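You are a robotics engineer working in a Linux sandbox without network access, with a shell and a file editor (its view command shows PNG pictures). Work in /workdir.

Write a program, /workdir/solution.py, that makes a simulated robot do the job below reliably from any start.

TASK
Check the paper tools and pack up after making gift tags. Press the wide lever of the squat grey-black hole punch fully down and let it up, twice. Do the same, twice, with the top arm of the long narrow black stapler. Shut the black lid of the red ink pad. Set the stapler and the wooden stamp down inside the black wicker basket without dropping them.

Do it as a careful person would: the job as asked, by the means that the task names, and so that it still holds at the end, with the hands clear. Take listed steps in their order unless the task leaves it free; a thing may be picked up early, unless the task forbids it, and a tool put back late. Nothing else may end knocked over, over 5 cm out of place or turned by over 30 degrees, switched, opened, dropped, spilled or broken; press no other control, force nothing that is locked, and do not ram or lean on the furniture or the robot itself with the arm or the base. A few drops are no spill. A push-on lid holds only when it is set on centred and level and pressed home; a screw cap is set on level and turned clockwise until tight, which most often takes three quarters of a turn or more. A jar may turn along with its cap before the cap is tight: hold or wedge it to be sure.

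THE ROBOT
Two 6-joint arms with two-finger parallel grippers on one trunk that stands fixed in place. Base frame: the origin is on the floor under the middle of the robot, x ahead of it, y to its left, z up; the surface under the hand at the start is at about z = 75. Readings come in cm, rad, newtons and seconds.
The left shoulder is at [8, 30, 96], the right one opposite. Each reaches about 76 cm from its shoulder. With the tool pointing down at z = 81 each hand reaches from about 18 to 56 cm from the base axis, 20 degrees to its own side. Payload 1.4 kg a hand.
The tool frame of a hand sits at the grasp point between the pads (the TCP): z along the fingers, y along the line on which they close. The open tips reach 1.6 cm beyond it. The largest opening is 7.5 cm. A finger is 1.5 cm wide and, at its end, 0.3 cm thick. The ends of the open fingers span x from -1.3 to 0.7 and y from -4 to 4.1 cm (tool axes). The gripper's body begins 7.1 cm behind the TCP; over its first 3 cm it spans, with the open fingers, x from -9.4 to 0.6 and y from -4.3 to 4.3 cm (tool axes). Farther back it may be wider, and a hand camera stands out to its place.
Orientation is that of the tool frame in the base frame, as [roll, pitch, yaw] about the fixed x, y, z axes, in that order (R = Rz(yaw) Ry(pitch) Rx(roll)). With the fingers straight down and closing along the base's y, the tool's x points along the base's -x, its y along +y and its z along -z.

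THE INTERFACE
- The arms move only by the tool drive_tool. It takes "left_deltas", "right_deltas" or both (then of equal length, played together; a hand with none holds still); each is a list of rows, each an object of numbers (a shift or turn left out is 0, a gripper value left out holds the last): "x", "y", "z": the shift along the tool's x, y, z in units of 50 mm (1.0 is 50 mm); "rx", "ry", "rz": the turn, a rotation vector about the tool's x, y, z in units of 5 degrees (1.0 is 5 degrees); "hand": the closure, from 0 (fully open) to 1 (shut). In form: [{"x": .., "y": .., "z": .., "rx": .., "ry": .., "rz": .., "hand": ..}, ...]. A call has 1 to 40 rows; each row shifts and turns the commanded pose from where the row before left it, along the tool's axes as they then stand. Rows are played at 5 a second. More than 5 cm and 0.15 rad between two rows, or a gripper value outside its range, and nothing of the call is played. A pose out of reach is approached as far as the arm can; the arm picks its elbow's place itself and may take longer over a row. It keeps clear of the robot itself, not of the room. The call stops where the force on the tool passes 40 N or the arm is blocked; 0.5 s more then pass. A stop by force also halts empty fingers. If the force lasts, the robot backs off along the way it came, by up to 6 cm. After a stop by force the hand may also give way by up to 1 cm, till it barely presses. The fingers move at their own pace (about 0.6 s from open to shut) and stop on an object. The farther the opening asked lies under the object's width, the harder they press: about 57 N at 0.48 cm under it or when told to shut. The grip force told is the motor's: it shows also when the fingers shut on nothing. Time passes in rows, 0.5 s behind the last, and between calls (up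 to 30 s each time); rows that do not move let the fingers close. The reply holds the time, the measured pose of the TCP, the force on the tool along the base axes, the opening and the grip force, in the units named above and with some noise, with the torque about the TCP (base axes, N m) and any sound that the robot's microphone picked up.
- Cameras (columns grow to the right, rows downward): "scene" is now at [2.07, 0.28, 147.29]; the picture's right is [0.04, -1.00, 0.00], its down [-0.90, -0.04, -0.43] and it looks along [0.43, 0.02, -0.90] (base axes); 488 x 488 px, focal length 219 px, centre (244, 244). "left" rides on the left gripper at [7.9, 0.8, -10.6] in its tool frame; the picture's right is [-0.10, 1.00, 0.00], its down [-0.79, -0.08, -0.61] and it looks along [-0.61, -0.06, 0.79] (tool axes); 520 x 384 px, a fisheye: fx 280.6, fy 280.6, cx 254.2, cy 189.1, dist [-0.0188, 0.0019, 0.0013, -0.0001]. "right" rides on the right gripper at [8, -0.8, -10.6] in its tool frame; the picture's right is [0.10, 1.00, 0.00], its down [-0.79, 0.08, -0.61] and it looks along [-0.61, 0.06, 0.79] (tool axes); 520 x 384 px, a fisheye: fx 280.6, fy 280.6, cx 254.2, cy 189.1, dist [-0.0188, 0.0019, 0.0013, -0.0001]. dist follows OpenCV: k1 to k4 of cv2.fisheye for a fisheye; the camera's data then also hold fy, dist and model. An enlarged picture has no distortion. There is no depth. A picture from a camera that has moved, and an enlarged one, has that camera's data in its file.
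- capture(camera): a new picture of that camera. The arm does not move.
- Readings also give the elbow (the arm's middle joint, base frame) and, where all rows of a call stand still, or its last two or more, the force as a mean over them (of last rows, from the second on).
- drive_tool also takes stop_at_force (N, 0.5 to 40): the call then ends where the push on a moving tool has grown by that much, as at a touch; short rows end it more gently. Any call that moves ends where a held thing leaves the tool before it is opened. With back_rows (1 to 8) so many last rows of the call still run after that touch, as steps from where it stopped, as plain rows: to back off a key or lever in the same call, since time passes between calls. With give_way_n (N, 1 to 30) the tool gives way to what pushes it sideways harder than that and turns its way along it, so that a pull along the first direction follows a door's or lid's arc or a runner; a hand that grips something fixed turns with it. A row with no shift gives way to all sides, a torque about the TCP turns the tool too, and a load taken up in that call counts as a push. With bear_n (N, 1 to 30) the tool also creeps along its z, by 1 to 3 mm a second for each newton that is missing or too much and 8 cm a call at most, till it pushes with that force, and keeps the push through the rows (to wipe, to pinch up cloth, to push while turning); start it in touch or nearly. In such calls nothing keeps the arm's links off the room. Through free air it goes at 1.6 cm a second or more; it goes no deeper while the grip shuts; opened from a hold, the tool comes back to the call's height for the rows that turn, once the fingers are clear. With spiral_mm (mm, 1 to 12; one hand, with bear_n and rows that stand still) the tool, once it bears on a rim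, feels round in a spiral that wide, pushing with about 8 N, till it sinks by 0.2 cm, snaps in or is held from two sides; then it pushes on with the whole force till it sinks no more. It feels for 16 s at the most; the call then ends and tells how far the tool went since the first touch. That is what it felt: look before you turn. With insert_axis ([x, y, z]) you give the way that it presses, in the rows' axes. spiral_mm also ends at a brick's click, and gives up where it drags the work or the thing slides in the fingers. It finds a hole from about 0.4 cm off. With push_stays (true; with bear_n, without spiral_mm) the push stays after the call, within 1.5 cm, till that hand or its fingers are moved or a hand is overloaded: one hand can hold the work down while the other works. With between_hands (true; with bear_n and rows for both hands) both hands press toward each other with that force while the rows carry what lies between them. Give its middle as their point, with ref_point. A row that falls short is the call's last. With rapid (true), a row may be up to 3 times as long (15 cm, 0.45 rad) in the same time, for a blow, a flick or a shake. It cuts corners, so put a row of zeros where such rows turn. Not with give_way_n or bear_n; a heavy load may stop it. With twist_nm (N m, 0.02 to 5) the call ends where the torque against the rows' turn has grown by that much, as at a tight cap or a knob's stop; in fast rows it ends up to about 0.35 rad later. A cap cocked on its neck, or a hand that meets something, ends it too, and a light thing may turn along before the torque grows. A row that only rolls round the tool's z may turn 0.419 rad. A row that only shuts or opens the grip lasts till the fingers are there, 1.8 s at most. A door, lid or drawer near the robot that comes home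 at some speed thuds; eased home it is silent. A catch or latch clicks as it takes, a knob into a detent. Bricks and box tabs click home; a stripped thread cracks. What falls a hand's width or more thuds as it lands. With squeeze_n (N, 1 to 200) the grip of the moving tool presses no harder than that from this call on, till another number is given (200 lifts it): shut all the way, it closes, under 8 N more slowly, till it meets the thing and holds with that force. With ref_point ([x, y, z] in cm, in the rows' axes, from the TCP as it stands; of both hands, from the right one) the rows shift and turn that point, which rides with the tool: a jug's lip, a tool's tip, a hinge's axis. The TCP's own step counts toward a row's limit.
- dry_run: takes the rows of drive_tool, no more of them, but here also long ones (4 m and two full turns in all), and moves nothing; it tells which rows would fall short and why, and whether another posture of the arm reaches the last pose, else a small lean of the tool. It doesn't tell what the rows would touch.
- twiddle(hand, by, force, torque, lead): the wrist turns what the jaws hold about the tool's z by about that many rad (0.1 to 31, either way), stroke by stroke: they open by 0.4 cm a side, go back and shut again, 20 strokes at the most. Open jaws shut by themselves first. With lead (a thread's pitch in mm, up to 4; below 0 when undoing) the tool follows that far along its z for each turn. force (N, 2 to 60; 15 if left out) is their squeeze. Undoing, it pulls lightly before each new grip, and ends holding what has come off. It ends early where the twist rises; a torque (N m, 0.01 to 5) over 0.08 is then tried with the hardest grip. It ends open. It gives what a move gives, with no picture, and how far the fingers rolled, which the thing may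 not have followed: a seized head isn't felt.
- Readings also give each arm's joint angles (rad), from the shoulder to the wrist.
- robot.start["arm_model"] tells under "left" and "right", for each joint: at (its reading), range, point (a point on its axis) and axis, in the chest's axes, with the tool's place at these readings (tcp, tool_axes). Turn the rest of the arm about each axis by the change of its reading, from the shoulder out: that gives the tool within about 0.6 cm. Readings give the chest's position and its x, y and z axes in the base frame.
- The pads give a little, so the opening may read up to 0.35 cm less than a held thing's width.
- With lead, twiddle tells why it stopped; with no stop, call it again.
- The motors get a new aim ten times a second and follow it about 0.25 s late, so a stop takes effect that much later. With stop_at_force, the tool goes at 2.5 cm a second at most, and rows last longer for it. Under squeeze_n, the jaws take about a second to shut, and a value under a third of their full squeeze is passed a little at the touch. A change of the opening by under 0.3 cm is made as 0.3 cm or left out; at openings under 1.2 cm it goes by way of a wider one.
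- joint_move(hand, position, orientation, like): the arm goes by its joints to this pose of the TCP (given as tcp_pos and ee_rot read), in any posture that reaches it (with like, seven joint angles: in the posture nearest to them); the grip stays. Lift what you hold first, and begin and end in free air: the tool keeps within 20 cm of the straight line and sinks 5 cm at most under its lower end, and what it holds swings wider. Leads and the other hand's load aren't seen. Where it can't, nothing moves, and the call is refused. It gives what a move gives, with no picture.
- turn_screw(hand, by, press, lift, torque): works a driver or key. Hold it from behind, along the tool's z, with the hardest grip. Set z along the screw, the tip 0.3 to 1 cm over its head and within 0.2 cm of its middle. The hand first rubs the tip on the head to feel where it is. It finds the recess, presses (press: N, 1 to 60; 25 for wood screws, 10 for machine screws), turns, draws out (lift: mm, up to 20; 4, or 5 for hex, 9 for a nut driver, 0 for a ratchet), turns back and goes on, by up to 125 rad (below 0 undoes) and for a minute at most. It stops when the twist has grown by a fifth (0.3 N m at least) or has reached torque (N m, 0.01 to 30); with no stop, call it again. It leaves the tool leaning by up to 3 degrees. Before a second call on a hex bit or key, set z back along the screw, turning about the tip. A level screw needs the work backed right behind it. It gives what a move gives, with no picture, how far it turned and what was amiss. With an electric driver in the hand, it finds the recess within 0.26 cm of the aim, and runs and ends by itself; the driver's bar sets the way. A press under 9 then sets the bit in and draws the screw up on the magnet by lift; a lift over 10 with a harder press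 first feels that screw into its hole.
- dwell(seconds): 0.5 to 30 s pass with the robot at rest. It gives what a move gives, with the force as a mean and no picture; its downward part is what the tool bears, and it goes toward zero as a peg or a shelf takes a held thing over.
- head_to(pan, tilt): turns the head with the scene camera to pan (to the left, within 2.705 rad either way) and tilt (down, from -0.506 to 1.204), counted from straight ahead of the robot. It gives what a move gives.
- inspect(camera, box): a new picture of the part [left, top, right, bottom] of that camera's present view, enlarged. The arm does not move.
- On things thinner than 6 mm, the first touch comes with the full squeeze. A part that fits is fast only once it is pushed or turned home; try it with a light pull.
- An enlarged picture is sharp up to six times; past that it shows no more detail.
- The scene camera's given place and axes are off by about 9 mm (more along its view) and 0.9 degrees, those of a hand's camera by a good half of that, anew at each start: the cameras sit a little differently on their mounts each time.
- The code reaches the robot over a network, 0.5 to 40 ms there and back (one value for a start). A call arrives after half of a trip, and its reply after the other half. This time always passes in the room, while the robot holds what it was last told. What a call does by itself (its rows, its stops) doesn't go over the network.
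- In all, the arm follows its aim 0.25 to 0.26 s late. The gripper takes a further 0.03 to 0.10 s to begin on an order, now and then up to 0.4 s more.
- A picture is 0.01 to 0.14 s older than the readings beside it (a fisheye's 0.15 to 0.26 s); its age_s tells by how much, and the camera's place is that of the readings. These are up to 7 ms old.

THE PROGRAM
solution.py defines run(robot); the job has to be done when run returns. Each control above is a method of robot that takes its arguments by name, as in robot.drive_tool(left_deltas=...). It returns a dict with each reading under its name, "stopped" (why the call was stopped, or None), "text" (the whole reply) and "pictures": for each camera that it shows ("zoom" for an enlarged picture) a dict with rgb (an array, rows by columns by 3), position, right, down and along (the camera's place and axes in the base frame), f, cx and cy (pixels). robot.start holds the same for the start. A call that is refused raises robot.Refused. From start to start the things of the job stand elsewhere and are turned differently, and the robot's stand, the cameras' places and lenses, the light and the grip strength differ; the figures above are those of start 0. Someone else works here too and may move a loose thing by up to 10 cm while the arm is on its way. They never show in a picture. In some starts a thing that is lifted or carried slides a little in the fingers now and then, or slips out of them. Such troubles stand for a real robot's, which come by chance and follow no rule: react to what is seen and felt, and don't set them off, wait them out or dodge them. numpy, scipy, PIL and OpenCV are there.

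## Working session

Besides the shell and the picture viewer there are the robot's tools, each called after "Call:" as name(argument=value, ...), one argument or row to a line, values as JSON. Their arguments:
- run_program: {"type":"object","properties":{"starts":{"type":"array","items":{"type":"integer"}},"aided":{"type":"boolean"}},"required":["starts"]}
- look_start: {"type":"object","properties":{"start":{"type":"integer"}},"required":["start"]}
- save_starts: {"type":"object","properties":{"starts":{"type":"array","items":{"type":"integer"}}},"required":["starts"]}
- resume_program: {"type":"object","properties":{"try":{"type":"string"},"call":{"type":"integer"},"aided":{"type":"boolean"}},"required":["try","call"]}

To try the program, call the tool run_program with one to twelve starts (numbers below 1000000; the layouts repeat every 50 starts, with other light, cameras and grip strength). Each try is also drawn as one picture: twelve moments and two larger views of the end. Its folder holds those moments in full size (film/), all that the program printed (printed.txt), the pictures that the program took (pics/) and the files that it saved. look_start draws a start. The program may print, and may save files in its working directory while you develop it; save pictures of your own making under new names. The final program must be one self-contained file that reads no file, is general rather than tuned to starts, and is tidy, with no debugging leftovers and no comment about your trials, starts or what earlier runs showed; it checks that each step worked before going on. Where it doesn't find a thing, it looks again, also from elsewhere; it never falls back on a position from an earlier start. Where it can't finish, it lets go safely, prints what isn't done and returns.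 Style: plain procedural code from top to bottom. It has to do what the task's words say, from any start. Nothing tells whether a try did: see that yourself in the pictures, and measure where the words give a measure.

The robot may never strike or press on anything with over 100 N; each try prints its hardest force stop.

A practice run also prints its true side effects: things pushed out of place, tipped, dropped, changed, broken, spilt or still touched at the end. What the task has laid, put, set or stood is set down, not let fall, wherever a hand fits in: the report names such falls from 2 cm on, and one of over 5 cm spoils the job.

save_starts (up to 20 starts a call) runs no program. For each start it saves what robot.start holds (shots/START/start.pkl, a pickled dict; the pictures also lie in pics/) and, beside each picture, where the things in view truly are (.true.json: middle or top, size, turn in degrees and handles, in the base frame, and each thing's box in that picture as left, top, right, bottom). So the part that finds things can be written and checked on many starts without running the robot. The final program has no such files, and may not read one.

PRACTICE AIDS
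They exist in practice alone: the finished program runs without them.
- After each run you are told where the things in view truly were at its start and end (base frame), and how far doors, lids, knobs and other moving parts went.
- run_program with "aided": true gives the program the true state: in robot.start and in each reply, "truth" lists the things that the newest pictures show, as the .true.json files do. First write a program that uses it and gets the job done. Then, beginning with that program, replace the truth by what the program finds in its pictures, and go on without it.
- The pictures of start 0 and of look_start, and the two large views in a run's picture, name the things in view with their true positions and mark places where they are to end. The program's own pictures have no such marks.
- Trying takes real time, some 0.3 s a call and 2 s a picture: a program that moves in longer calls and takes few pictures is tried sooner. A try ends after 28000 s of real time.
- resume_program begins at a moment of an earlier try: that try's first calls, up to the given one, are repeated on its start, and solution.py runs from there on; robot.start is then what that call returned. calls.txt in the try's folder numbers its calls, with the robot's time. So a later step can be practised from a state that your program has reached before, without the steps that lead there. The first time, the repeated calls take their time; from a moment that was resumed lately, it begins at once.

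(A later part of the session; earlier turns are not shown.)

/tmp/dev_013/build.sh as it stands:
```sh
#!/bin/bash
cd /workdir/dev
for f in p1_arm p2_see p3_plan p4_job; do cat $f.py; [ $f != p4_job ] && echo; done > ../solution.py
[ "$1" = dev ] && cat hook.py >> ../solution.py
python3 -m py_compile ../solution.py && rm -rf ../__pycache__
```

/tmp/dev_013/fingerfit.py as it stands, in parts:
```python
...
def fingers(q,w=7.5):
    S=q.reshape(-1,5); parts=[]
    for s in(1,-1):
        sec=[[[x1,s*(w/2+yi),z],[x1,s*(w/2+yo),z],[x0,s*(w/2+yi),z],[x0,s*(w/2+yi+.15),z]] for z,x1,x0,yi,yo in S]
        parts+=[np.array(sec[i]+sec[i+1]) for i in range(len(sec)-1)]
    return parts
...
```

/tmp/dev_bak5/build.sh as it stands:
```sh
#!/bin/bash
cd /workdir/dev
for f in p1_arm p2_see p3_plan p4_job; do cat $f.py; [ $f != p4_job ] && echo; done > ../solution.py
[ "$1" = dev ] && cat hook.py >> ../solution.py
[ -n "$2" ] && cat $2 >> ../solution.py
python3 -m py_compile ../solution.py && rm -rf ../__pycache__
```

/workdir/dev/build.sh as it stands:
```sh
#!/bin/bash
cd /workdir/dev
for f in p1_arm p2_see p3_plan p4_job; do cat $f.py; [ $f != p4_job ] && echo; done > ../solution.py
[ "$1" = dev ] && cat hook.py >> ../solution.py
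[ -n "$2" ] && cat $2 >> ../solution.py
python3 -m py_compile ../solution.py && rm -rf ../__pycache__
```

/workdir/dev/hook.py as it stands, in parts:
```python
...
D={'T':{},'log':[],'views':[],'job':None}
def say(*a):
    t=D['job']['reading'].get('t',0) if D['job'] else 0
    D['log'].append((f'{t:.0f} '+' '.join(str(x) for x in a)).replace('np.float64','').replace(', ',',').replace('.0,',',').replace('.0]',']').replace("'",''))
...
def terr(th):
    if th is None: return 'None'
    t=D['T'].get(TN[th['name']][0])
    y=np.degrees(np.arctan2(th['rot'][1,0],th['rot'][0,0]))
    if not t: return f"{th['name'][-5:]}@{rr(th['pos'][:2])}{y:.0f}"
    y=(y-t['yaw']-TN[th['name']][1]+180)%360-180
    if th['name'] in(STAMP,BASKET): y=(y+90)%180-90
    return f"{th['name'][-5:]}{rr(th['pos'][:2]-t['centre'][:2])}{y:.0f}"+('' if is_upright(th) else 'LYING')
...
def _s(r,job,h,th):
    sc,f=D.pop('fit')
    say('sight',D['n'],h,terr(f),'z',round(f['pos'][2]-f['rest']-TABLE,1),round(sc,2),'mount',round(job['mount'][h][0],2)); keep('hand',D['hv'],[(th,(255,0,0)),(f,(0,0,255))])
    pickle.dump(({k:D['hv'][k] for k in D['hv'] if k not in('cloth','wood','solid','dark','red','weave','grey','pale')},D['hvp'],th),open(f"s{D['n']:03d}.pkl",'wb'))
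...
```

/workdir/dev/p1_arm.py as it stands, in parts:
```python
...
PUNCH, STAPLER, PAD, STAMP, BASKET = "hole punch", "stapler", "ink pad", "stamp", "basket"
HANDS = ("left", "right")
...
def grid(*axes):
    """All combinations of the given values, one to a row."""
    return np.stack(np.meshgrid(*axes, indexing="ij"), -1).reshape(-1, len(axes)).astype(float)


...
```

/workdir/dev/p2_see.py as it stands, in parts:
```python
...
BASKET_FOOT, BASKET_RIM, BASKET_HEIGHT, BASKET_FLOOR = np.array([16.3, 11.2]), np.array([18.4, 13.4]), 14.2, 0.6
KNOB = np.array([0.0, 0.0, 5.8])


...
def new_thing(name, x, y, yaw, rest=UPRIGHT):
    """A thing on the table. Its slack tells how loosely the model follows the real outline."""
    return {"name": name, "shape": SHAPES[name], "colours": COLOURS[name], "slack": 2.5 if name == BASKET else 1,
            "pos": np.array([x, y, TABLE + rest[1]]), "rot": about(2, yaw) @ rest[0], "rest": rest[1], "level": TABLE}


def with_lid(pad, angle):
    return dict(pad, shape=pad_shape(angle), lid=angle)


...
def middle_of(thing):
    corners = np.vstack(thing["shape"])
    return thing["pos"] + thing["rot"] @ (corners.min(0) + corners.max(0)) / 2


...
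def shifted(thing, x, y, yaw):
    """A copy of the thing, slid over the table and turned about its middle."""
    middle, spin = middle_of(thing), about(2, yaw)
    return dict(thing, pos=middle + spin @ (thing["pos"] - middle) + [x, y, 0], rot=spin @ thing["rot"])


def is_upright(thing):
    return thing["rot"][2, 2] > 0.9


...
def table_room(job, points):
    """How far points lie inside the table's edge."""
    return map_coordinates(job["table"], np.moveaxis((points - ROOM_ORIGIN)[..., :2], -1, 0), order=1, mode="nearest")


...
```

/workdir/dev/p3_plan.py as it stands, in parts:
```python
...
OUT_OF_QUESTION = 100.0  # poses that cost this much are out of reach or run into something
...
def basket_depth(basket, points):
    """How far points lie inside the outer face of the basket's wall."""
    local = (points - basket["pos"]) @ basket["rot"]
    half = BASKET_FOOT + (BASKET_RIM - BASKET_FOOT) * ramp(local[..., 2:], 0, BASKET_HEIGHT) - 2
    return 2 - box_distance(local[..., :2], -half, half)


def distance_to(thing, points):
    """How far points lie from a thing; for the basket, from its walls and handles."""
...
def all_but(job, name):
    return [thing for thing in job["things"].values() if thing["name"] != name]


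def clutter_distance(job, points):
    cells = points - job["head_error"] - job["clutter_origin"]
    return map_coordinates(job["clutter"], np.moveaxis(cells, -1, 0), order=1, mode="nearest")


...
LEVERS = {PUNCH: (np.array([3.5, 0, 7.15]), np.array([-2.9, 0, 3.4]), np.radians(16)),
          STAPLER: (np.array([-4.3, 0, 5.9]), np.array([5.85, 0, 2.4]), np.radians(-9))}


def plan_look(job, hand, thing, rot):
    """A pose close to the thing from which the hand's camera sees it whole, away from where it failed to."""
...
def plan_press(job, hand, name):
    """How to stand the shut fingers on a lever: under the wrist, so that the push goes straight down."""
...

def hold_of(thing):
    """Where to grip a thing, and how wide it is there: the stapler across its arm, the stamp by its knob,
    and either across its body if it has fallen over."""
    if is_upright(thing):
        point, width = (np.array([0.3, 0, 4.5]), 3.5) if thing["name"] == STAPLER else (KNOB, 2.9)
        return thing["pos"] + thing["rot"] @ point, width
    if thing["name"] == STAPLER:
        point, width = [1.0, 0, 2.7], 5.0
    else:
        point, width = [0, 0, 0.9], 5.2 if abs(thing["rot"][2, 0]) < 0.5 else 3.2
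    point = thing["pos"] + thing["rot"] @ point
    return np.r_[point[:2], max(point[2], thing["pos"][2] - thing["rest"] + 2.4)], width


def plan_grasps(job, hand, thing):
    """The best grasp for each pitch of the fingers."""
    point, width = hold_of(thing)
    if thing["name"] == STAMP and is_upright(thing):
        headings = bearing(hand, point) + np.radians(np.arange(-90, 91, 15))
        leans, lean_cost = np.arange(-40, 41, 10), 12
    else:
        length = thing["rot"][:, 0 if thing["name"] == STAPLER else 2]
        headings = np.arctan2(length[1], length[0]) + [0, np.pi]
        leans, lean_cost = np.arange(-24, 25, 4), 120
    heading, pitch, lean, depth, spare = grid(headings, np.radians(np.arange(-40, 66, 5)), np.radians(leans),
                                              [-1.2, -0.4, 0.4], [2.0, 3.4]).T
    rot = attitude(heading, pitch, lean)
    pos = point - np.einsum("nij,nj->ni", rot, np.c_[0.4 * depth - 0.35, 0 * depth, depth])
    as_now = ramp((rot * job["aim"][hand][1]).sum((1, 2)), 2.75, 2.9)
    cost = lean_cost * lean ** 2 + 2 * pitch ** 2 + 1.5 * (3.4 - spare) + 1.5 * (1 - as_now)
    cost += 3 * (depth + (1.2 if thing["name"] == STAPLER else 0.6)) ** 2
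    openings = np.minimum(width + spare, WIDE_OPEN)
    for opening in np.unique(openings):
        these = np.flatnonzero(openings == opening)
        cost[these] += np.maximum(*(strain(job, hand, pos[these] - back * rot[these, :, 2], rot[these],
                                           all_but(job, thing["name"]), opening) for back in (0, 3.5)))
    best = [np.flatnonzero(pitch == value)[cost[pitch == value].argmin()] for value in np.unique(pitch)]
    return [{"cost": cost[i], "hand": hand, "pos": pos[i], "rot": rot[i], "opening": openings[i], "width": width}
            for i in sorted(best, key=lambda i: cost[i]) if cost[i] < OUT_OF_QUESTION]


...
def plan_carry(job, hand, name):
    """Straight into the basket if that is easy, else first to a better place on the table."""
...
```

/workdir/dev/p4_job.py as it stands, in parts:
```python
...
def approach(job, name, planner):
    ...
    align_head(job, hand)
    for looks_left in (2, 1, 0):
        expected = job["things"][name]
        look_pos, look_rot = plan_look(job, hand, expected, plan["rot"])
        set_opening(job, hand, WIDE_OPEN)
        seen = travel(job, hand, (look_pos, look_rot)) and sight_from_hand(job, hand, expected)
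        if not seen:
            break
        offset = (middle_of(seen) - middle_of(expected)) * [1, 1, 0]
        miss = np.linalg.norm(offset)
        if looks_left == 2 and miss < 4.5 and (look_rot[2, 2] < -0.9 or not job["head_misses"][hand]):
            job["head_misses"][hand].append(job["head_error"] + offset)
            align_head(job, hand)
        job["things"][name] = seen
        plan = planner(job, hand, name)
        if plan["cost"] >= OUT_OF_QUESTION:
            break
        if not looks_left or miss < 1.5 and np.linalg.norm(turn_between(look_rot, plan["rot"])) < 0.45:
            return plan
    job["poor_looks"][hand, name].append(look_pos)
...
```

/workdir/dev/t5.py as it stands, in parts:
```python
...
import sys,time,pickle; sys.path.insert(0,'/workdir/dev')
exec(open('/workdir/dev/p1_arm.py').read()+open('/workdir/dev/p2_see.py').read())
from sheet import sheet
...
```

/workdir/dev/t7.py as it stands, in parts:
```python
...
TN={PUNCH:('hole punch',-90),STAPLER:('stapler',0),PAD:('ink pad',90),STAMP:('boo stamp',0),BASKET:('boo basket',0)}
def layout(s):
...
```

```bash
cd /workdir; export OMP_NUM_THREADS=1 OPENBLAS_NUM_THREADS=1; python3 - <<'E'
def sub(f,a,b):
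    s=open(f).read(); assert s.count(a)==1,(f,a,s.count(a)); open(f,'w').write(s.replace(a,b))
sub('dev/p4_job.py','offset = (middle_of(seen) - middle_of(expected)) * [1, 1, 0]','offset = middle_of(seen) - middle_of(expected)')
sub('dev/p4_job.py','append(job["head_error"] + offset)','append(job["head_error"] + offset * [1, 1, 0])')
E
cat > dev/t33.py <<'E'
# planning after random mover displacements of the stapler / stamp
exec(open('/workdir/dev/t7.py').read().split("if __name__")[0])
rng=np.random.default_rng(int(sys.argv[1])); name={'r':STAPLER,'p':STAMP}[sys.argv[2]]; N=int(sys.argv[3]); gmax=float(sys.argv[4])
def gap(job,t):
    c=np.vstack(t['shape']); lo,hi=c.min(0),c.max(0)
    P=grid(np.linspace(lo[0],hi[0],12),[lo[1],0,hi[1]],[0.5,hi[2]-1])@t['rot'].T+t['pos']
    g={o['name']:distance_to(o,P).min() for o in all_but(job,t['name'])}; g['clutter']=clutter_distance(job,P).min()
    k=min(g,key=g.get)
    return g[k],k,table_room(job,P).min(),basket_depth(job['things'][BASKET],P).max()
n=0
while n<N:
    s=int(rng.integers(30)); job,T=layout(s)
    for _ in range(30):
        a=rng.uniform(0,6.28); d=rng.uniform(4,10); t=shifted(job['things'][name],d*np.cos(a),d*np.sin(a),rng.uniform(-.7,.7))
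        g,k,e,b=gap(job,t)
        if 1<g<gmax and e>1 and b<0: break
    else: continue
    n+=1; job['things'][name]=t; out=[]
    if name==STAPLER: out.append('press %.0f'%min(plan_press(job,h,name)['cost'] for h in HANDS))
    job['things'][PAD]=with_lid(job['things'][PAD],0.)
    if name==STAMP: del job['things'][STAPLER]
    t0=time.time()
    out+=[f"{h[0]}{plan_carry(job,h,name)['cost']:.0f}" for h in HANDS]
    print(s,t['pos'][:2].round(),f'gap {g:.1f} {k[-5:]}',*out,f'{time.time()-t0:.0f}s',flush=True)
E
(python3 dev/t33.py 1 r 24 4 > /tmp/a.txt &  python3 dev/t33.py 2 p 24 6 > /tmp/b.txt; wait); sort -k5 -n /tmp/a.txt; echo; cat /tmp/b.txt
```

```text
3 [ 54. -13.] gap 2.8 stamp press 0 l4 r12 10s
19 [44. -4.] gap 1.2 punch press 0 l14 r24 11s
18 [38. -0.] gap 1.3 punch press 0 l5 r12 7s
19 [52.  4.] gap 1.5 stamp press 5 l11 r21 6s
14 [58. -6.] gap 1.8 punch press 6 l8 r14 6s
15 [45. -2.] gap 1.9 stamp press 0 l2 r11 7s
28 [44. -9.] gap 2.0 punch press 0 l11 r20 12s
10 [48. -3.] gap 2.1 stamp press 0 l3 r9 7s
15 [36. -4.] gap 2.1 punch press 0 l8 r16 8s
16 [48. -9.] gap 2.2 punch press 0 l9 r23 10s
4 [49.  4.] gap 2.2 asket press 2 l30 r27 6s
25 [45. -4.] gap 2.6 punch press 1 l7 r14 12s
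22 [47. -5.] gap 2.7 punch press 0 l14 r28 8s
21 [35. -5.] gap 3.2 punch press 0 l3 r11 8s
23 [42. -3.] gap 3.2 punch press 0 l6 r13 7s
28 [41.  1.] gap 3.2 asket press 0 l12 r23 12s
29 [44. -7.] gap 3.2 punch press 0 l2 r11 7s
6 [52.  0.] gap 3.2 punch press 0 l2 r14 6s
14 [56.  6.] gap 3.4 stamp press 5 l4 r17 7s
8 [38. 19.] gap 3.5 asket press 1 l23 r28 7s
16 [54. -3.] gap 3.8 stamp press 1 l11 r18 8s
22 [47.  1.] gap 3.8 asket press 1 l19 r16 8s
24 [48.  1.] gap 3.8 punch press 0 l4 r12 7s
26 [60. -2.] gap 3.8 k pad press 4 l28 r33 11s

25 [61.  5.] gap 1.3 asket l13 r18 10s
7 [70. -6.] gap 5.7 k pad l11 r11 8s
9 [59. 14.] gap 4.6 asket l8 r14 9s
16 [57.  4.] gap 1.1 asket l15 r16 9s
26 [64.  8.] gap 2.2 asket l11 r16 10s
20 [56. -1.] gap 2.3 apler l2 r8 9s
29 [65. -8.] gap 6.0 utter l4 r9 8s
9 [59. 11.] gap 6.0 asket l4 r10 9s
13 [53. -9.] gap 3.1 apler l2 r8 11s
26 [62. -1.] gap 2.8 apler l3 r11 10s
2 [63.  6.] gap 3.7 asket l9 r14 9s
20 [57.  2.] gap 3.1 apler l1 r9 9s
13 [ 66. -15.] gap 2.5 k pad l24 r10 9s
11 [57.  3.] gap 5.5 apler l2 r9 9s
14 [66.  3.] gap 5.5 apler l3 r11 7s
5 [ 61. -13.] gap 3.0 k pad l4 r8 8s
16 [64. -7.] gap 3.7 apler l4 r12 8s
14 [60.  5.] gap 3.5 apler l3 r11 8s
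3 [ 61. -21.] gap 2.0 apler l24 r8 9s
20 [60.  1.] gap 5.5 apler l2 r9 9s
22 [62.  7.] gap 6.0 asket l4 r11 9s
11 [59.  8.] gap 1.6 asket l6 r12 9s
20 [58. -4.] gap 1.6 k pad l2 r7 10s
27 [66. -9.] gap 5.4 utter l18 r9 8s
```

```bash
cd /workdir; export OMP_NUM_THREADS=1 OPENBLAS_NUM_THREADS=1; python3 - <<'E'
def sub(f,a,b):
    s=open(f).read(); assert s.count(a)==1,(f,a,s.count(a)); open(f,'w').write(s.replace(a,b))
sub('dev/p3_plan.py','''def hold_of(thing):
    """Where to grip a thing, and how wide it is there: the stapler across its arm, the stamp by its knob,
    and either across its body if it has fallen over."""
    if is_upright(thing):
        point, width = (np.array([0.3, 0, 4.5]), 3.5) if thing["name"] == STAPLER else (KNOB, 2.9)
        return thing["pos"] + thing["rot"] @ point, width
''','''def holds_of(thing):
    """Where to grip a thing, best first, and how wide it is there: the stapler across its arm,
    the stamp by its knob, and either across its body if it has fallen over."""
    if is_upright(thing):
        return [(thing["pos"] + thing["rot"] @ point, width) for point, width in HOLDS[thing["name"]]]
''')
sub('dev/p3_plan.py','''    return np.r_[point[:2], max(point[2], thing["pos"][2] - thing["rest"] + 2.4)], width


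def plan_grasps(job, hand, thing):
    """The best grasp for each pitch of the fingers."""
    point, width = hold_of(thing)
''','''    return [(np.r_[point[:2], max(point[2], thing["pos"][2] - thing["rest"] + 2.4)], width)]


def grasps_at(job, hand, thing, point, width):
    """The best grasp at this point for each pitch of the fingers."""
''')
sub('dev/p3_plan.py','''            for i in sorted(best, key=lambda i: cost[i]) if cost[i] < OUT_OF_QUESTION]
''','''            for i in best]


def plan_grasps(job, hand, thing):
    """Ways to grip a thing, best first. Other holds than the best count only where that one is crowded."""
    first, *others = holds_of(thing)
    grasps = grasps_at(job, hand, thing, *first)
    for hold in others if min(grasp["cost"] for grasp in grasps) > 20 else ():
        grasps += [dict(grasp, cost=grasp["cost"] + 15) for grasp in grasps_at(job, hand, thing, *hold)]
    return sorted((grasp for grasp in grasps if grasp["cost"] < OUT_OF_QUESTION), key=lambda grasp: grasp["cost"])
''')
sub('dev/p3_plan.py','''          STAPLER: (np.array([-4.3, 0, 5.9]), np.array([5.85, 0, 2.4]), np.radians(-9))}
''','''          STAPLER: (np.array([-4.3, 0, 5.9]), np.array([5.85, 0, 2.4]), np.radians(-9))}
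# Where a standing thing can be gripped, and its width there.
HOLDS = {STAPLER: [((0.3, 0, 4.5), 3.5), ((-4.0, 0, 4.9), 3.3), ((4.0, 0, 4.0), 3.3)], STAMP: [((0, 0, 5.8), 2.9)]}
''')
sub('dev/p2_see.py' if 'KNOB =' in open('dev/p2_see.py').read() else 'dev/p1_arm.py','KNOB = np.array([0.0, 0.0, 5.8])\n','')
E
grep -n KNOB dev/p*.py; cat > dev/t31.py <<'E'
exec(open('/workdir/dev/t7.py').read().split("if __name__")[0])
job,T=layout(0)
job['clutter'][:]=50
L={PUNCH:(47,-15,90),STAPLER:(49.1,-4.2,173),PAD:(62,-19,-90),STAMP:(66.9,-6.8,104),BASKET:(50.4,27.7,-80)}
for dx,dy in ((0,0),(0,-.7),(0,-1.3),(0,-1.8),(0,-2.3),(-2,-1),(-2,-1.8),(-4,-1.8)):
    th={n:new_thing(n,x,y,np.radians(a+TN[n][1])) for n,(x,y,a) in L.items()}
    th[PAD]=with_lid(th[PAD],0.); th[STAPLER]['pos']=th[STAPLER]['pos']+[dx,dy,0]; job['things']=th
    t=th[STAPLER]
    print(dx,dy,[round(min(g['cost'] for g in grasps_at(job,'left',t,*h))) for h in holds_of(t)],[(h,round(float(p['cost']),1),p.get('to_basket'),p.get('width')) for h in HANDS for p in [plan_carry(job,h,STAPLER)]])
E
python3 dev/t31.py
```

```text
0 0 [9, 13, 6] [('left', 10.7, True, 3.5), ('right', 18.8, False, 3.5)]
0 -0.7 [14, 20, 8] [('left', 15.3, True, 3.5), ('right', 23.7, False, 3.5)]
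0 -1.3 [19, 24, 10] [('left', 19.9, True, 3.5), ('right', 27.9, False, 3.5)]
0 -1.8 [21, 34, 13] [('left', 22.6, True, 3.5), ('right', 30.0, False, 3.5)]
0 -2.3 [33, 45, 18] [('left', 34.6, True, 3.5), ('right', 44.0, False, 3.3)]
-2 -1 [13, 20, 7] [('left', 14.5, True, 3.5), ('right', 23.7, False, 3.5)]
-2 -1.8 [20, 33, 11] [('left', 21.1, True, 3.5), ('right', 29.4, False, 3.5)]
-4 -1.8 [17, 29, 9] [('left', 18.6, True, 3.5), ('right', 27.9, False, 3.5)]
```

```bash
cd /workdir; python3 - <<'E'
s=open('dev/hook.py').read()
s=s.replace("    sc,f=D.pop('fit')\n","    sc,f=D.pop('fit'); f=r or f\n")
s=s.replace("say('sight',D['n'],h,terr(f),","say('sight',D['n'],h,terr(f),'exp',terr(th)[5:],bool(r),")
open('dev/hook.py','w').write(s)
E
dev/build.sh dev; awk 'length>120' dev/p*.py
```

```text
(no output)
```

Call:
run_program(
  starts=[39,16,70,3,18,89,37,31],
  aided=true,
)

```text
start 39: the program ran to its end; ended at 463 s after 210 calls; force stops 0; side effects: none; picture: runs/031_start39/film.png
truly, at the start (base frame, cm): hole punch lever middle [48.0, -15.0, 80.8], turned to -0.0 degrees (shut 0.0, open 16.0); stapler arm middle [49.0, -4.2, 79.1], turned to -0.0 degrees (shut 0.0, open 9.0); ink pad lid middle [66.9, -19.0, 79.4], turned to 100.0 degrees (shut 0.0, open 180.0); stapler middle [49.1, -4.2, 76.6], turned 173.0 degrees; boo basket middle [50.4, 27.7, 84.6], turned -80.0 degrees; boo stamp middle [66.9, -6.8, 78.6], turned 104.0 degrees; hole punch middle [47.0, -15.0, 76.9], turned 90.0 degrees; ink pad middle [62.0, -19.0, 75.7], turned -90.0 degrees; pouch of peanut butter cups middle [75.5, -37.5, 84.7], turned -112.0 degrees; wooden gift tag middle [50.0, 65.0, 75.2], turned -90.0 degrees; tumbler lid middle [73.5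, -56.5, 92.0], turned -80.0 degrees; halloween tumbler middle [73.5, -56.5, 83.6], turned -80.0 degrees
truly, at the end (base frame, cm): hole punch lever middle [48.0, -15.0, 80.8], turned to -0.0 degrees (shut 0.0, open 16.0); stapler arm middle [51.3, 22.2, 79.7], turned to -0.0 degrees (shut 0.0, open 9.0); ink pad lid middle [61.9, -19.0, 76.7], turned to -0.0 degrees (shut 0.0, open 180.0); stapler middle [51.4, 22.0, 77.2], turned 114.0 degrees; boo basket middle [50.9, 27.4, 84.6], turned -80.0 degrees; boo stamp middle [54.4, 31.9, 79.2], turned 166.0 degrees; wooden gift tag middle [50.0, 65.0, 75.2], turned -90.0 degrees; hole punch middle [47.0, -15.0, 76.9], turned 90.0 degrees
truly, parts that move: hole punch lever turns from 0 (shut) to 16 (open) degrees: -0 at the start, -0 to 16 on the way, -0 at the end; stapler arm turns from 0 (shut) to 9 (open) degrees: -0 at the start, -0 to 9 on the way, -0 at the end; ink pad lid turns from 0 (shut) to 180 (open) degrees: 100 at the start, -0 to 100 on the way, -0 at the end; bath bomb box flap turns from 0 (shut) to 150 (open) degrees: 0 at the start, 0 to 0 on the way, 0 at the end
All done.

start 16: the program ran to its end; ended at 423 s after 202 calls; force stops 0; side effects: none; picture: runs/031_start16/film.png
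truly, at the start (base frame, cm): hole punch lever middle [48.0, -20.0, 80.8], turned to -0.0 degrees (shut 0.0, open 16.0); stapler arm middle [50.3, -4.6, 79.1], turned to -0.0 degrees (shut 0.0, open 9.0); ink pad lid middle [66.9, -24.0, 79.4], turned to 100.0 degrees (shut 0.0, open 180.0); stapler middle [50.2, -4.6, 76.6], turned -4.0 degrees; boo basket middle [56.7, 24.9, 84.6], turned 88.0 degrees; boo stamp middle [64.2, 0.0, 78.6], turned 2.0 degrees; hole punch middle [47.0, -20.0, 76.9], turned 90.0 degrees; ink pad middle [62.0, -24.0, 75.7], turned -90.0 degrees; wooden gift tag middle [50.0, 60.0, 75.2], turned -90.0 degrees; pouch of peanut butter cups middle [75.5, -42.5, 84.7], turned -112.0 degrees; wooden gift tag middle [70.0, 60.0, 75.2], turned -90.0 degrees
truly, at the end (base frame, cm): hole punch lever middle [48.0, -20.0, 80.8], turned to -0.0 degrees (shut 0.0, open 16.0); stapler arm middle [54.3, 19.0, 79.7], turned to -0.0 degrees (shut 0.0, open 9.0); ink pad lid middle [61.9, -24.0, 76.7], turned to -0.0 degrees (shut 0.0, open 180.0); stapler middle [54.3, 19.1, 77.2], turned -94.0 degrees; boo basket middle [56.7, 24.9, 84.6], turned 88.0 degrees; boo stamp middle [58.2, 28.9, 79.2], turned -34.0 degrees; wooden gift tag middle [50.0, 60.0, 75.2], turned -90.0 degrees; hole punch middle [47.0, -20.0, 76.9], turned 90.0 degrees
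truly, parts that move: hole punch lever turns from 0 (shut) to 16 (open) degrees: -0 at the start, -0 to 16 on the way, -0 at the end; stapler arm turns from 0 (shut) to 9 (open) degrees: -0 at the start, -0 to 9 on the way, -0 at the end; ink pad lid turns from 0 (shut) to 180 (open) degrees: 100 at the start, -0 to 100 on the way, -0 at the end; bath bomb box flap turns from 0 (shut) to 150 (open) degrees: 0 at the start, 0 to 0 on the way, 0 at the end
All done.

start 70: the program ran to its end; ended at 666 s after 306 calls; force stops 0; side effects: none; picture: runs/031_start70/film.png
truly, at the start (base frame, cm): hole punch lever middle [43.0, -10.0, 80.8], turned to -0.0 degrees (shut 0.0, open 16.0); stapler arm middle [48.6, 5.6, 79.1], turned to -0.0 degrees (shut 0.0, open 9.0); ink pad lid middle [61.9, -14.0, 79.4], turned to 100.0 degrees (shut 0.0, open 180.0); stapler middle [48.6, 5.5, 76.6], turned 102.0 degrees; boo basket middle [48.8, 34.5, 84.6], turned -88.0 degrees; boo stamp middle [65.7, -0.5, 78.6], turned 90.0 degrees; hole punch middle [42.0, -10.0, 76.9], turned 90.0 degrees; ink pad middle [57.0, -14.0, 75.7], turned -90.0 degrees; pouch of peanut butter cups middle [70.5, -32.5, 84.7], turned -112.0 degrees; tumbler lid middle [68.5, -51.5, 92.0], turned -80.0 degrees; halloween tumbler middle [68.5, -51.5, 83.6], turned -80.0 degrees; straw middle [60.8, -60.0, 75.4], turned -87.0 degrees; wooden gift tag middle [45.0, 70.0, 75.2], turned -90.0 degrees
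truly, at the end (base frame, cm): hole punch lever middle [43.0, -10.0, 80.8], turned to -0.0 degrees (shut 0.0, open 16.0); stapler arm middle [43.1, 4.9, 79.1], turned to -0.0 degrees (shut 0.0, open 9.0); ink pad lid middle [56.7, -14.1, 76.7], turned to -0.0 degrees (shut 0.0, open 180.0); stapler middle [43.0, 5.0, 76.6], turned -25.0 degrees; boo basket middle [48.8, 34.5, 84.6], turned -88.0 degrees; boo stamp middle [65.7, -0.5, 78.6], turned 90.0 degrees; wooden gift tag middle [45.0, 70.0, 75.2], turned -90.0 degrees; tumbler lid middle [68.5, -51.5, 92.0], turned -80.0 degrees; straw middle [60.8, -60.0, 75.4], turned -87.0 degrees; halloween tumbler middle [68.5, -51.5, 83.6], turned -80.0 degrees
truly, parts that move: hole punch lever turns from 0 (shut) to 16 (open) degrees: -0 at the start, -0 to 16 on the way, -0 at the end; stapler arm turns from 0 (shut) to 9 (open) degrees: -0 at the start, -0 to 9 on the way, -0 at the end; ink pad lid turns from 0 (shut) to 180 (open) degrees: 100 at the start, -0 to 100 on the way, -0 at the end; bath bomb box flap turns from 0 (shut) to 150 (open) degrees: 0 at the start, 0 to 0 on the way, 0 at the end
Not done: set the stapler in the basket; set the stamp in the basket

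start 3: the program ran to its end; ended at 392 s after 195 calls; force stops 0; side effects: none; picture: runs/031_start3/film.png
truly, at the start (base frame, cm): hole punch lever middle [48.0, -30.0, 80.8], turned to -0.0 degrees (shut 0.0, open 16.0); stapler arm middle [49.5, -17.7, 79.1], turned to -0.0 degrees (shut 0.0, open 9.0); ink pad lid middle [66.9, -34.0, 79.4], turned to 100.0 degrees (shut 0.0, open 180.0); stapler middle [49.4, -17.6, 76.6], turned -29.0 degrees; boo basket middle [53.9, 23.3, 84.6], turned 165.0 degrees; boo stamp middle [65.1, -20.0, 78.6], turned -59.0 degrees; hole punch middle [47.0, -30.0, 76.9], turned 90.0 degrees; wooden gift tag middle [50.0, 50.0, 75.2], turned -90.0 degrees; ink pad middle [62.0, -34.0, 75.7], turned -90.0 degrees; pouch of peanut butter cups middle [75.5, -52.5, 84.7], turned -112.0 degrees
truly, at the end (base frame, cm): hole punch lever middle [48.0, -30.0, 80.8], turned to -0.0 degrees (shut 0.0, open 16.0); stapler arm middle [58.1, 18.3, 79.7], turned to -0.0 degrees (shut 0.0, open 9.0); ink pad lid middle [61.8, -33.9, 76.7], turned to -0.0 degrees (shut 0.0, open 180.0); stapler middle [58.0, 18.4, 77.2], turned -43.0 degrees; boo basket middle [54.6, 23.0, 84.6], turned 165.0 degrees; boo stamp middle [62.4, 22.9, 79.2], turned 14.0 degrees; wooden gift tag middle [50.0, 50.0, 75.2], turned -90.0 degrees; hole punch middle [47.0, -30.0, 76.9], turned 90.0 degrees; ink pad middle [61.8, -33.9, 75.7], turned -90.0 degrees
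truly, parts that move: hole punch lever turns from 0 (shut) to 16 (open) degrees: -0 at the start, -0 to 16 on the way, -0 at the end; stapler arm turns from 0 (shut) to 9 (open) degrees: -0 at the start, -0 to 9 on the way, -0 at the end; ink pad lid turns from 0 (shut) to 180 (open) degrees: 100 at the start, -0 to 100 on the way, -0 at the end; bath bomb box flap turns from 0 (shut) to 150 (open) degrees: 0 at the start, 0 to 0 on the way, 0 at the end
All done.

start 18: the program ran to its end; ended at 341 s after 178 calls; force stops 0; side effects: none; picture: runs/031_start18/film.png
truly, at the start (base frame, cm): hole punch lever middle [43.0, -15.0, 80.8], turned to -0.0 degrees (shut 0.0, open 16.0); stapler arm middle [42.4, 4.2, 79.1], turned to -0.0 degrees (shut 0.0, open 9.0); ink pad lid middle [61.9, -19.0, 79.4], turned to 100.0 degrees (shut 0.0, open 180.0); stapler middle [42.5, 4.3, 76.6], turned -112.0 degrees; boo basket middle [57.9, 30.4, 84.6], turned -179.0 degrees; boo stamp middle [61.3, -8.7, 78.6], turned 119.0 degrees; hole punch middle [42.0, -15.0, 76.9], turned 90.0 degrees; ink pad middle [57.0, -19.0, 75.7], turned -90.0 degrees; pouch of peanut butter cups middle [70.5, -37.5, 84.7], turned -112.0 degrees; tumbler lid middle [68.5, -56.5, 92.0], turned -80.0 degrees; halloween tumbler middle [68.5, -56.5, 83.6], turned -80.0 degrees; wooden gift tag middle [45.0, 65.0, 75.2], turned -90.0 degrees; straw middle [60.8, -65.0, 75.4], turned -87.0 degrees
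truly, at the end (base frame, cm): hole punch lever middle [43.0, -15.0, 80.8], turned to -0.0 degrees (shut 0.0, open 16.0); stapler arm middle [54.0, 32.1, 79.7], turned to -0.0 degrees (shut 0.0, open 9.0); ink pad lid middle [56.9, -19.0, 76.7], turned to -0.0 degrees (shut 0.0, open 180.0); stapler middle [54.1, 32.1, 77.2], turned 141.0 degrees; boo basket middle [58.3, 30.6, 84.6], turned -179.0 degrees; boo stamp middle [64.0, 36.6, 79.2], turned -136.0 degrees; wooden gift tag middle [45.0, 65.0, 75.2], turned -90.0 degrees; tumbler lid middle [68.5, -56.5, 92.0], turned -80.0 degrees; hole punch middle [42.0, -15.0, 76.9], turned 90.0 degrees; straw middle [60.8, -65.0, 75.4], turned -87.0 degrees; halloween tumbler middle [68.5, -56.5, 83.6], turned -80.0 degrees
truly, parts that move: hole punch lever turns from 0 (shut) to 16 (open) degrees: -0 at the start, -0 to 16 on the way, -0 at the end; stapler arm turns from 0 (shut) to 9 (open) degrees: -0 at the start, -0 to 9 on the way, -0 at the end; ink pad lid turns from 0 (shut) to 180 (open) degrees: 100 at the start, -0 to 100 on the way, -0 at the end; bath bomb box flap turns from 0 (shut) to 150 (open) degrees: 0 at the start, 0 to 0 on the way, 0 at the end
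All done.

start 89: the program ran to its end; ended at 424 s after 200 calls; force stops 0; side effects: none; picture: runs/031_start89/film.png
truly, at the start (base frame, cm): hole punch lever middle [48.0, -15.0, 80.8], turned to -0.0 degrees (shut 0.0, open 16.0); stapler arm middle [49.0, -4.2, 79.1], turned to -0.0 degrees (shut 0.0, open 9.0); ink pad lid middle [66.9, -19.0, 79.4], turned to 100.0 degrees (shut 0.0, open 180.0); stapler middle [49.1, -4.2, 76.6], turned 173.0 degrees; boo basket middle [50.4, 27.7, 84.6], turned -80.0 degrees; boo stamp middle [66.9, -6.8, 78.6], turned 104.0 degrees; hole punch middle [47.0, -15.0, 76.9], turned 90.0 degrees; ink pad middle [62.0, -19.0, 75.7], turned -90.0 degrees; pouch of peanut butter cups middle [75.5, -37.5, 84.7], turned -112.0 degrees; wooden gift tag middle [50.0, 65.0, 75.2], turned -90.0 degrees; tumbler lid middle [73.5, -56.5, 92.0], turned -80.0 degrees; halloween tumbler middle [73.5, -56.5, 83.6], turned -80.0 degrees
truly, at the end (base frame, cm): hole punch lever middle [48.0, -15.0, 80.8], turned to -0.0 degrees (shut 0.0, open 16.0); stapler arm middle [50.9, 21.5, 79.7], turned to -0.0 degrees (shut 0.0, open 9.0); ink pad lid middle [61.9, -19.1, 76.7], turned to -0.0 degrees (shut 0.0, open 180.0); stapler middle [51.0, 21.4, 77.2], turned 128.0 degrees; boo basket middle [50.9, 27.5, 84.6], turned -80.0 degrees; boo stamp middle [49.7, 31.8, 79.2], turned 149.0 degrees; wooden gift tag middle [50.0, 65.0, 75.2], turned -90.0 degrees; hole punch middle [47.0, -15.0, 76.9], turned 90.0 degrees
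truly, parts that move: hole punch lever turns from 0 (shut) to 16 (open) degrees: -0 at the start, -0 to 16 on the way, -0 at the end; stapler arm turns from 0 (shut) to 9 (open) degrees: -0 at the start, -0 to 9 on the way, -0 at the end; ink pad lid turns from 0 (shut) to 180 (open) degrees: 100 at the start, -0 to 100 on the way, -0 at the end; bath bomb box flap turns from 0 (shut) to 150 (open) degrees: 0 at the start, 0 to 0 on the way, 0 at the end
All done.

start 37: the program ran to its end; ended at 417 s after 193 calls; force stops 0; side effects: none; picture: runs/031_start37/film.png
truly, at the start (base frame, cm): hole punch lever middle [43.0, -20.0, 80.8], turned to -0.0 degrees (shut 0.0, open 16.0); stapler arm middle [39.0, -5.5, 79.1], turned to -0.0 degrees (shut 0.0, open 9.0); ink pad lid middle [61.9, -24.0, 79.4], turned to 100.0 degrees (shut 0.0, open 180.0); stapler middle [39.1, -5.4, 76.6], turned -143.0 degrees; boo basket middle [55.0, 20.0, 84.6], turned 0.0 degrees; boo stamp middle [64.1, 1.2, 78.6], turned -130.0 degrees; hole punch middle [42.0, -20.0, 76.9], turned 90.0 degrees; ink pad middle [57.0, -24.0, 75.7], turned -90.0 degrees; wooden gift tag middle [45.0, 60.0, 75.2], turned -90.0 degrees; pouch of peanut butter cups middle [70.5, -42.5, 84.7], turned -112.0 degrees; wooden gift tag middle [65.0, 60.0, 75.2], turned -90.0 degrees; tumbler lid middle [68.5, -61.5, 92.0], turned -80.0 degrees; halloween tumbler middle [68.5, -61.5, 83.6], turned -80.0 degrees
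truly, at the end (base frame, cm): hole punch lever middle [43.0, -20.0, 80.8], turned to -0.0 degrees (shut 0.0, open 16.0); stapler arm middle [59.9, 20.8, 79.7], turned to -0.0 degrees (shut 0.0, open 9.0); ink pad lid middle [56.8, -24.0, 76.7], turned to -0.0 degrees (shut 0.0, open 180.0); stapler middle [60.0, 20.8, 77.2], turned 173.0 degrees; boo basket middle [55.5, 19.9, 84.6], turned 0.0 degrees; boo stamp middle [48.1, 17.3, 79.2], turned 81.0 degrees; wooden gift tag middle [45.0, 60.0, 75.2], turned -90.0 degrees; hole punch middle [42.0, -20.0, 76.9], turned 90.0 degrees; tumbler lid middle [68.5, -61.5, 92.0], turned -80.0 degrees
truly, parts that move: hole punch lever turns from 0 (shut) to 16 (open) degrees: -0 at the start, -0 to 16 on the way, -0 at the end; stapler arm turns from 0 (shut) to 9 (open) degrees: -0 at the start, -0 to 9 on the way, -0 at the end; ink pad lid turns from 0 (shut) to 180 (open) degrees: 100 at the start, -0 to 100 on the way, -0 at the end; bath bomb box flap turns from 0 (shut) to 150 (open) degrees: 0 at the start, 0 to 0 on the way, 0 at the end
All done.

start 31: the program ran to its end; ended at 325 s after 162 calls; force stops 0; side effects: none; picture: runs/031_start31/film.png
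truly, at the start (base frame, cm): hole punch lever middle [43.0, -20.0, 80.8], turned to -0.0 degrees (shut 0.0, open 16.0); stapler arm middle [40.4, 2.1, 79.1], turned to -0.0 degrees (shut 0.0, open 9.0); ink pad lid middle [61.9, -24.0, 79.4], turned to 100.0 degrees (shut 0.0, open 180.0); stapler middle [40.4, 2.0, 76.6], turned 80.0 degrees; boo basket middle [48.0, 30.1, 84.6], turned -89.0 degrees; boo stamp middle [59.8, -2.9, 78.6], turned -85.0 degrees; hole punch middle [42.0, -20.0, 76.9], turned 90.0 degrees; ink pad middle [57.0, -24.0, 75.7], turned -90.0 degrees; wooden gift tag middle [45.0, 60.0, 75.2], turned -90.0 degrees; pouch of peanut butter cups middle [70.5, -42.5, 84.7], turned -112.0 degrees; wooden gift tag middle [65.0, 60.0, 75.2], turned -90.0 degrees; tumbler lid middle [68.5, -61.5, 92.0], turned -80.0 degrees; halloween tumbler middle [68.5, -61.5, 83.6], turned -80.0 degrees
truly, at the end (base frame, cm): hole punch lever middle [43.0, -20.0, 80.8], turned to -0.0 degrees (shut 0.0, open 16.0); stapler arm middle [49.1, 33.2, 79.7], turned to -0.0 degrees (shut 0.0, open 9.0); ink pad lid middle [56.9, -24.0, 76.7], turned to -0.0 degrees (shut 0.0, open 180.0); stapler middle [49.1, 33.1, 77.2], turned 80.0 degrees; boo basket middle [48.3, 30.4, 84.6], turned -89.0 degrees; boo stamp middle [54.7, 22.6, 79.2], turned -85.0 degrees; wooden gift tag middle [45.0, 60.0, 75.2], turned -90.0 degrees; hole punch middle [42.0, -20.0, 76.9], turned 90.0 degrees; tumbler lid middle [68.5, -61.5, 92.0], turned -80.0 degrees; halloween tumbler middle [68.5, -61.5, 83.6], turned -80.0 degrees
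truly, parts that move: hole punch lever turns from 0 (shut) to 16 (open) degrees: -0 at the start, -0 to 16 on the way, -0 at the end; stapler arm turns from 0 (shut) to 9 (open) degrees: -0 at the start, -0 to 9 on the way, -0 at the end; ink pad lid turns from 0 (shut) to 180 (open) degrees: 100 at the start, -0 to 100 on the way, -0 at the end; bath bomb box flap turns from 0 (shut) to 150 (open) degrees: 0 at the start, 0 to 0 on the way, 0 at the end
All done.
```

```bash
cd /workdir; cut -c1-175 runs/031_start70/log.txt | grep -v -E 'insp|lag ' | sed -n 1,140p
```

```text
17 mount {left: ((0.33),[-0.9,0.4,-0.5]),right: ((0.33),[0.2,0.4,0.3])}
17 locate 18 asket[-1.5,-0.5]-1 k pad[-2.1,-0.6]-1 punch[-1.9,-0.6]-0 apler[-1.8,-0.5]-1 stamp[-2.2,-0.7]-1
32 sight 22 right punch[-0.2,0.2]-0 exp [-1.9,-0.6]-0 True z 0.3 0.92 mount 0.33
36 sight 26 right punch[-0.1,0]-1 exp [-0.2,0.2]-0 True z 0.4 0.89 mount 0.33
36 plan 26 hole punch (right,(0.1),8,)
44 check 33 True punch[-0.1,0]-1 [0,-0.1,0.2]
50   SND 37 thud
59 press True 5.6 [5.96/13N/8.7,5.29/18N/14.3,5.02/22N/16.0,4.87/25N/16.0] up -0.0 -0.0
62 check 45 True punch[-0.1,0]-1 [0,-0,0.2]
69   SND 49 thud
78 press True 5.6 [5.95/12N/9.0,5.31/18N/13.9,5.02/21N/16.0,4.90/25N/16.0] up -0.0 -0.0
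85 locate 54 asket[0.3,0.4]-1 k pad[-0.3,0.1]1 punch[-0.1,0.4]-0 apler[-0,0.5]-1 stamp[-0.1,0.1]-1
96   MOVED stapler [48.6,5.5,76.6] 102.0 -> [53.9,4.5,76.6] 81.0 tilt 0 call 57
98 sight 59 left apler[-3.7,5]-152 exp [-5.3,1.5]20 False z 0.2 0.23 mount 0.34
98 plan 59 stapler None
109 locate 64 asket[0.3,0.4]-1 k pad[-0.3,0.1]1 punch[-0.1,0.4]-0 apler[-0.2,0.1]-1 stamp[-0.1,0.1]-2
123 sight 69 right apler[-0.2,0.1]-1 exp [-0.2,0.1]-1 True z 0.5 0.92 mount 0.33
123 plan 69 stapler (right,(1.7),22,)
130 check 76 True apler[-0.2,0.1]-1 [0.2,-0.1,-0]
138   SND 80 thud
150 press True 4.76 [4.83/12N/4.9,4.13/17N/7.8,3.61/21N/9.0,3.50/27N/9.0] up -0.0 -0.0
154 check 88 True apler[-0.2,0.1]-1 [0.1,-0,-0]
162   SND 92 thud
174 press True 4.76 [4.87/14N/4.7,4.11/17N/7.8,3.60/22N/9.0,3.34/25N/9.0] up -0.0 -0.0
183 locate 98 asket[0.3,0.3]-1 k pad[-0.3,0.1]1 punch[-0.1,0.3]-1 apler[-0,0.3]-1 stamp[-0.1,0.1]-1
195 sight 103 right k pad[-0.2,0.1]-0 exp [-0.4,0.1]-1 True z 0.2 0.79 mount 0.36
195 plan 103 ink pad (right,(5.3),40,)
203 check 108 True k pad[-0.2,0.1]-0 [0.1,-0.2,0.1]
212   SND 111 click
218 lid 113 True -0.0 None
226 locate 115 asket[0.3,0.3]-1 k pad[-0.7,0.2]-1 punch[-0,0.3]-0 apler[-0,0.3]-1 stamp[-0.1,0.1]-1
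226 locate 117 asket[0.3,0.3]-1 k pad[-0.4,0.2]180 punch[-0.1,0.3]-0 apler[-0,0.3]-1 stamp[-0.1,0.1]-1
247 sight 122 right apler[-0.2,-0.1]-1 exp [-0,0.3]-1 True z 0.3 0.8 mount 0.36
247 plan 122 stapler (right,(11.3),35,False)
260 check 127 True apler[-0.2,-0.1]-1 [0,-0,0.1]
268 pick 133 stapler True w 3.4 [52.9,3.9,79] 2
285    lower True [0.2,0.3,-0.5] [-0.2/4.2/-0N/1.5,-0.3/3.3/-1N/0.7,-0.2/2.6/1N/0.0,0.6/2.6/3N/0.0,1.3/2.5/5N/0.0,0.4/2.6/2N/0.0]
285 down 142 True False F [-1,0,2] w 3.4 apler[-0.4,-0.3]-2 [75,78.3] 0 -0.0
298 locate 147 asket[0.3,0.3]-1 k pad[-0.3,0.2]180 punch[-0.1,0.3]-1 apler[0.1,0.4]-1 stamp[-0.1,0.1]-1
319 sight 152 right apler[-0.3,-0.1]-0 exp [0.1,0.4]-1 True z 0.6 0.93 mount 0.4
319 plan 152 stapler (right,(10.1),9,False)
332 check 159 True apler[-0.3,-0.1]-0 [0.3,-0.1,0.3]
338 pick 163 stapler True w 3.5 [40.2,4.5,78] 3
346    lower True [0.1,0,1] [-0.5/6.0/-2N/1.8,0.1/4.4/-1N/0.2,0.6/4.2/1N/0.0,1.4/4.1/5N/0.0,0.5/4.2/2N/0.0]
346 down 169 True False F [-2,-1,2] w 3.5 apler[0.1,-0.2]-0 [75,78.3] 1 -0.0
360 locate 174 asket[0.3,0.3]-1 k pad[-0.3,0.2]180 punch[-0.1,0.3]-0 apler[0.1,0.4]-1 stamp[-0.1,0.1]-1
380 sight 179 right apler[-0.2,0]-1 exp [0.1,0.4]-1 True z 0.6 0.92 mount 0.49
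380 plan 179 stapler (right,(10.1),9,False)
392 check 185 True apler[-0.2,0]-1 [0.2,-0,0.3]
399 pick 189 stapler True w 3.45 [42.3,4.5,78.5] 2
406    lower True [0.1,-0.1,0.7] [0.0/4.0/0N/0.0,0.7/3.9/3N/0.0,1.4/3.8/7N/0.0,0.5/3.9/1N/0.0]
406 down 194 True False F [-1,0,1] w 3.45 apler[-0.1,0]-0 [75,78.3] 0 -0.0
420 locate 199 asket[0.1,0.1]-1 k pad[-0.5,-0]180 punch[-0.2,0.1]-0 apler[-0.1,0.2]-0 stamp[-0.3,-0.1]-0
441 sight 204 right apler[-0.2,-0]-1 exp [-0.1,0.2]-0 True z 0.8 0.91 mount 0.49
441 plan 204 stapler (right,(9.8),9,False)
453 check 211 True apler[-0.2,-0]-1 [0.2,-0.1,0]
461 pick 216 stapler True w 3.45 [42.5,4.4,78.6] 1
473    lower True [0.3,0.1,0.7] [-0.1/5.0/0N/1.0,0.0/4.3/-1N/0.4,0.4/4.0/1N/0.0,1.1/3.9/4N/0.0,1.9/3.8/7N/0.0,0.6/3.9/3N/0.0]
473 down 226 True False F [-4,-4,3] w 3.45 apler[-0.2,-0.2]-1 [75,78.2] 0 -0.0
487 locate 231 asket[0.1,-0.1]-1 k pad[-0.6,-0.2]180 punch[-0.3,-0.1]-0 apler[-0.2,0]-1 stamp[-0.3,-0.3]-2
507 sight 236 right apler[-0.2,-0.1]-1 exp [-0.2,0]-1 True z 0.7 0.94 mount 0.49
507 plan 236 stapler (right,(10.1),4,False)
518 check 241 True apler[-0.2,-0.1]-1 [0.1,0,0.2]
525 pick 246 stapler True w 3.45 [39.9,4.4,78.1] 3
534    lower True [0.3,0,0.6] [-0.4/6.3/-2N/2.3,-0.2/4.2/-1N/0.2,0.3/4.0/2N/0.0,1.0/3.9/5N/0.0,0.3/3.9/2N/0.0]
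534 down 252 True False F [-7,-4,2] w 3.45 apler[-0.4,-0.1]-1 [75,78.3] 1 -0.0
547 locate 257 asket[0,-0.1]-1 k pad[-0.6,-0.2]180 punch[-0.3,-0.1]-0 apler[-0.1,-0.1]-1 stamp[-0.4,-0.3]-1
567 sight 262 right apler[-0.1,-0.1]-1 exp [-0.1,-0.1]-1 True z 0.7 0.95 mount 0.49
567 plan 262 stapler (right,(10.1),15,False)
577 check 266 True apler[-0.1,-0.1]-1 [0.1,-0.1,0.1]
583 pick 270 stapler True w 3.45 [42.6,4.3,78.3] 3
593    lower True [0.3,0.2,0.4] [-0.8/6.0/-4N/2.3,-0.0/4.6/-1N/0.9,-0.1/3.7/-0N/0.0,0.6/3.6/2N/0.0,1.3/3.6/5N/0.0,0.4/3.6/1N/0.0]
593 down 277 True False F [-2,-2,1] w 3.45 apler[-0.4,-0.2]-1 [75,78.3] 1 -0.0
607 locate 282 asket[0.1,-0.1]-1 k pad[-0.6,-0.2]180 punch[-0.3,-0.1]-0 apler[-0.2,0]-1 stamp[-0.3,-0.3]-1
627 sight 287 right apler[-0.2,-0]-1 exp [-0.2,0]-1 True z 0.7 0.94 mount 0.49
627 plan 287 stapler (right,(10.1),4,False)
639 check 292 True apler[-0.2,-0]-1 [0.2,-0,0.2]
645 pick 296 stapler True w 3.48 [40.3,4.5,78.4] 2
653    lower True [0.1,-0,0.8] [-0.5/6.2/-3N/2.1,-0.4/4.2/-2N/0.1,0.3/4.1/2N/0.0,1.1/4.0/4N/0.0,0.4/4.0/1N/0.0]
653 down 302 True False F [-0,-1,1] w 3.48 apler[0,0]-1 [75,78.3] 1 -0.0
666 end calls 306 wall 717
```

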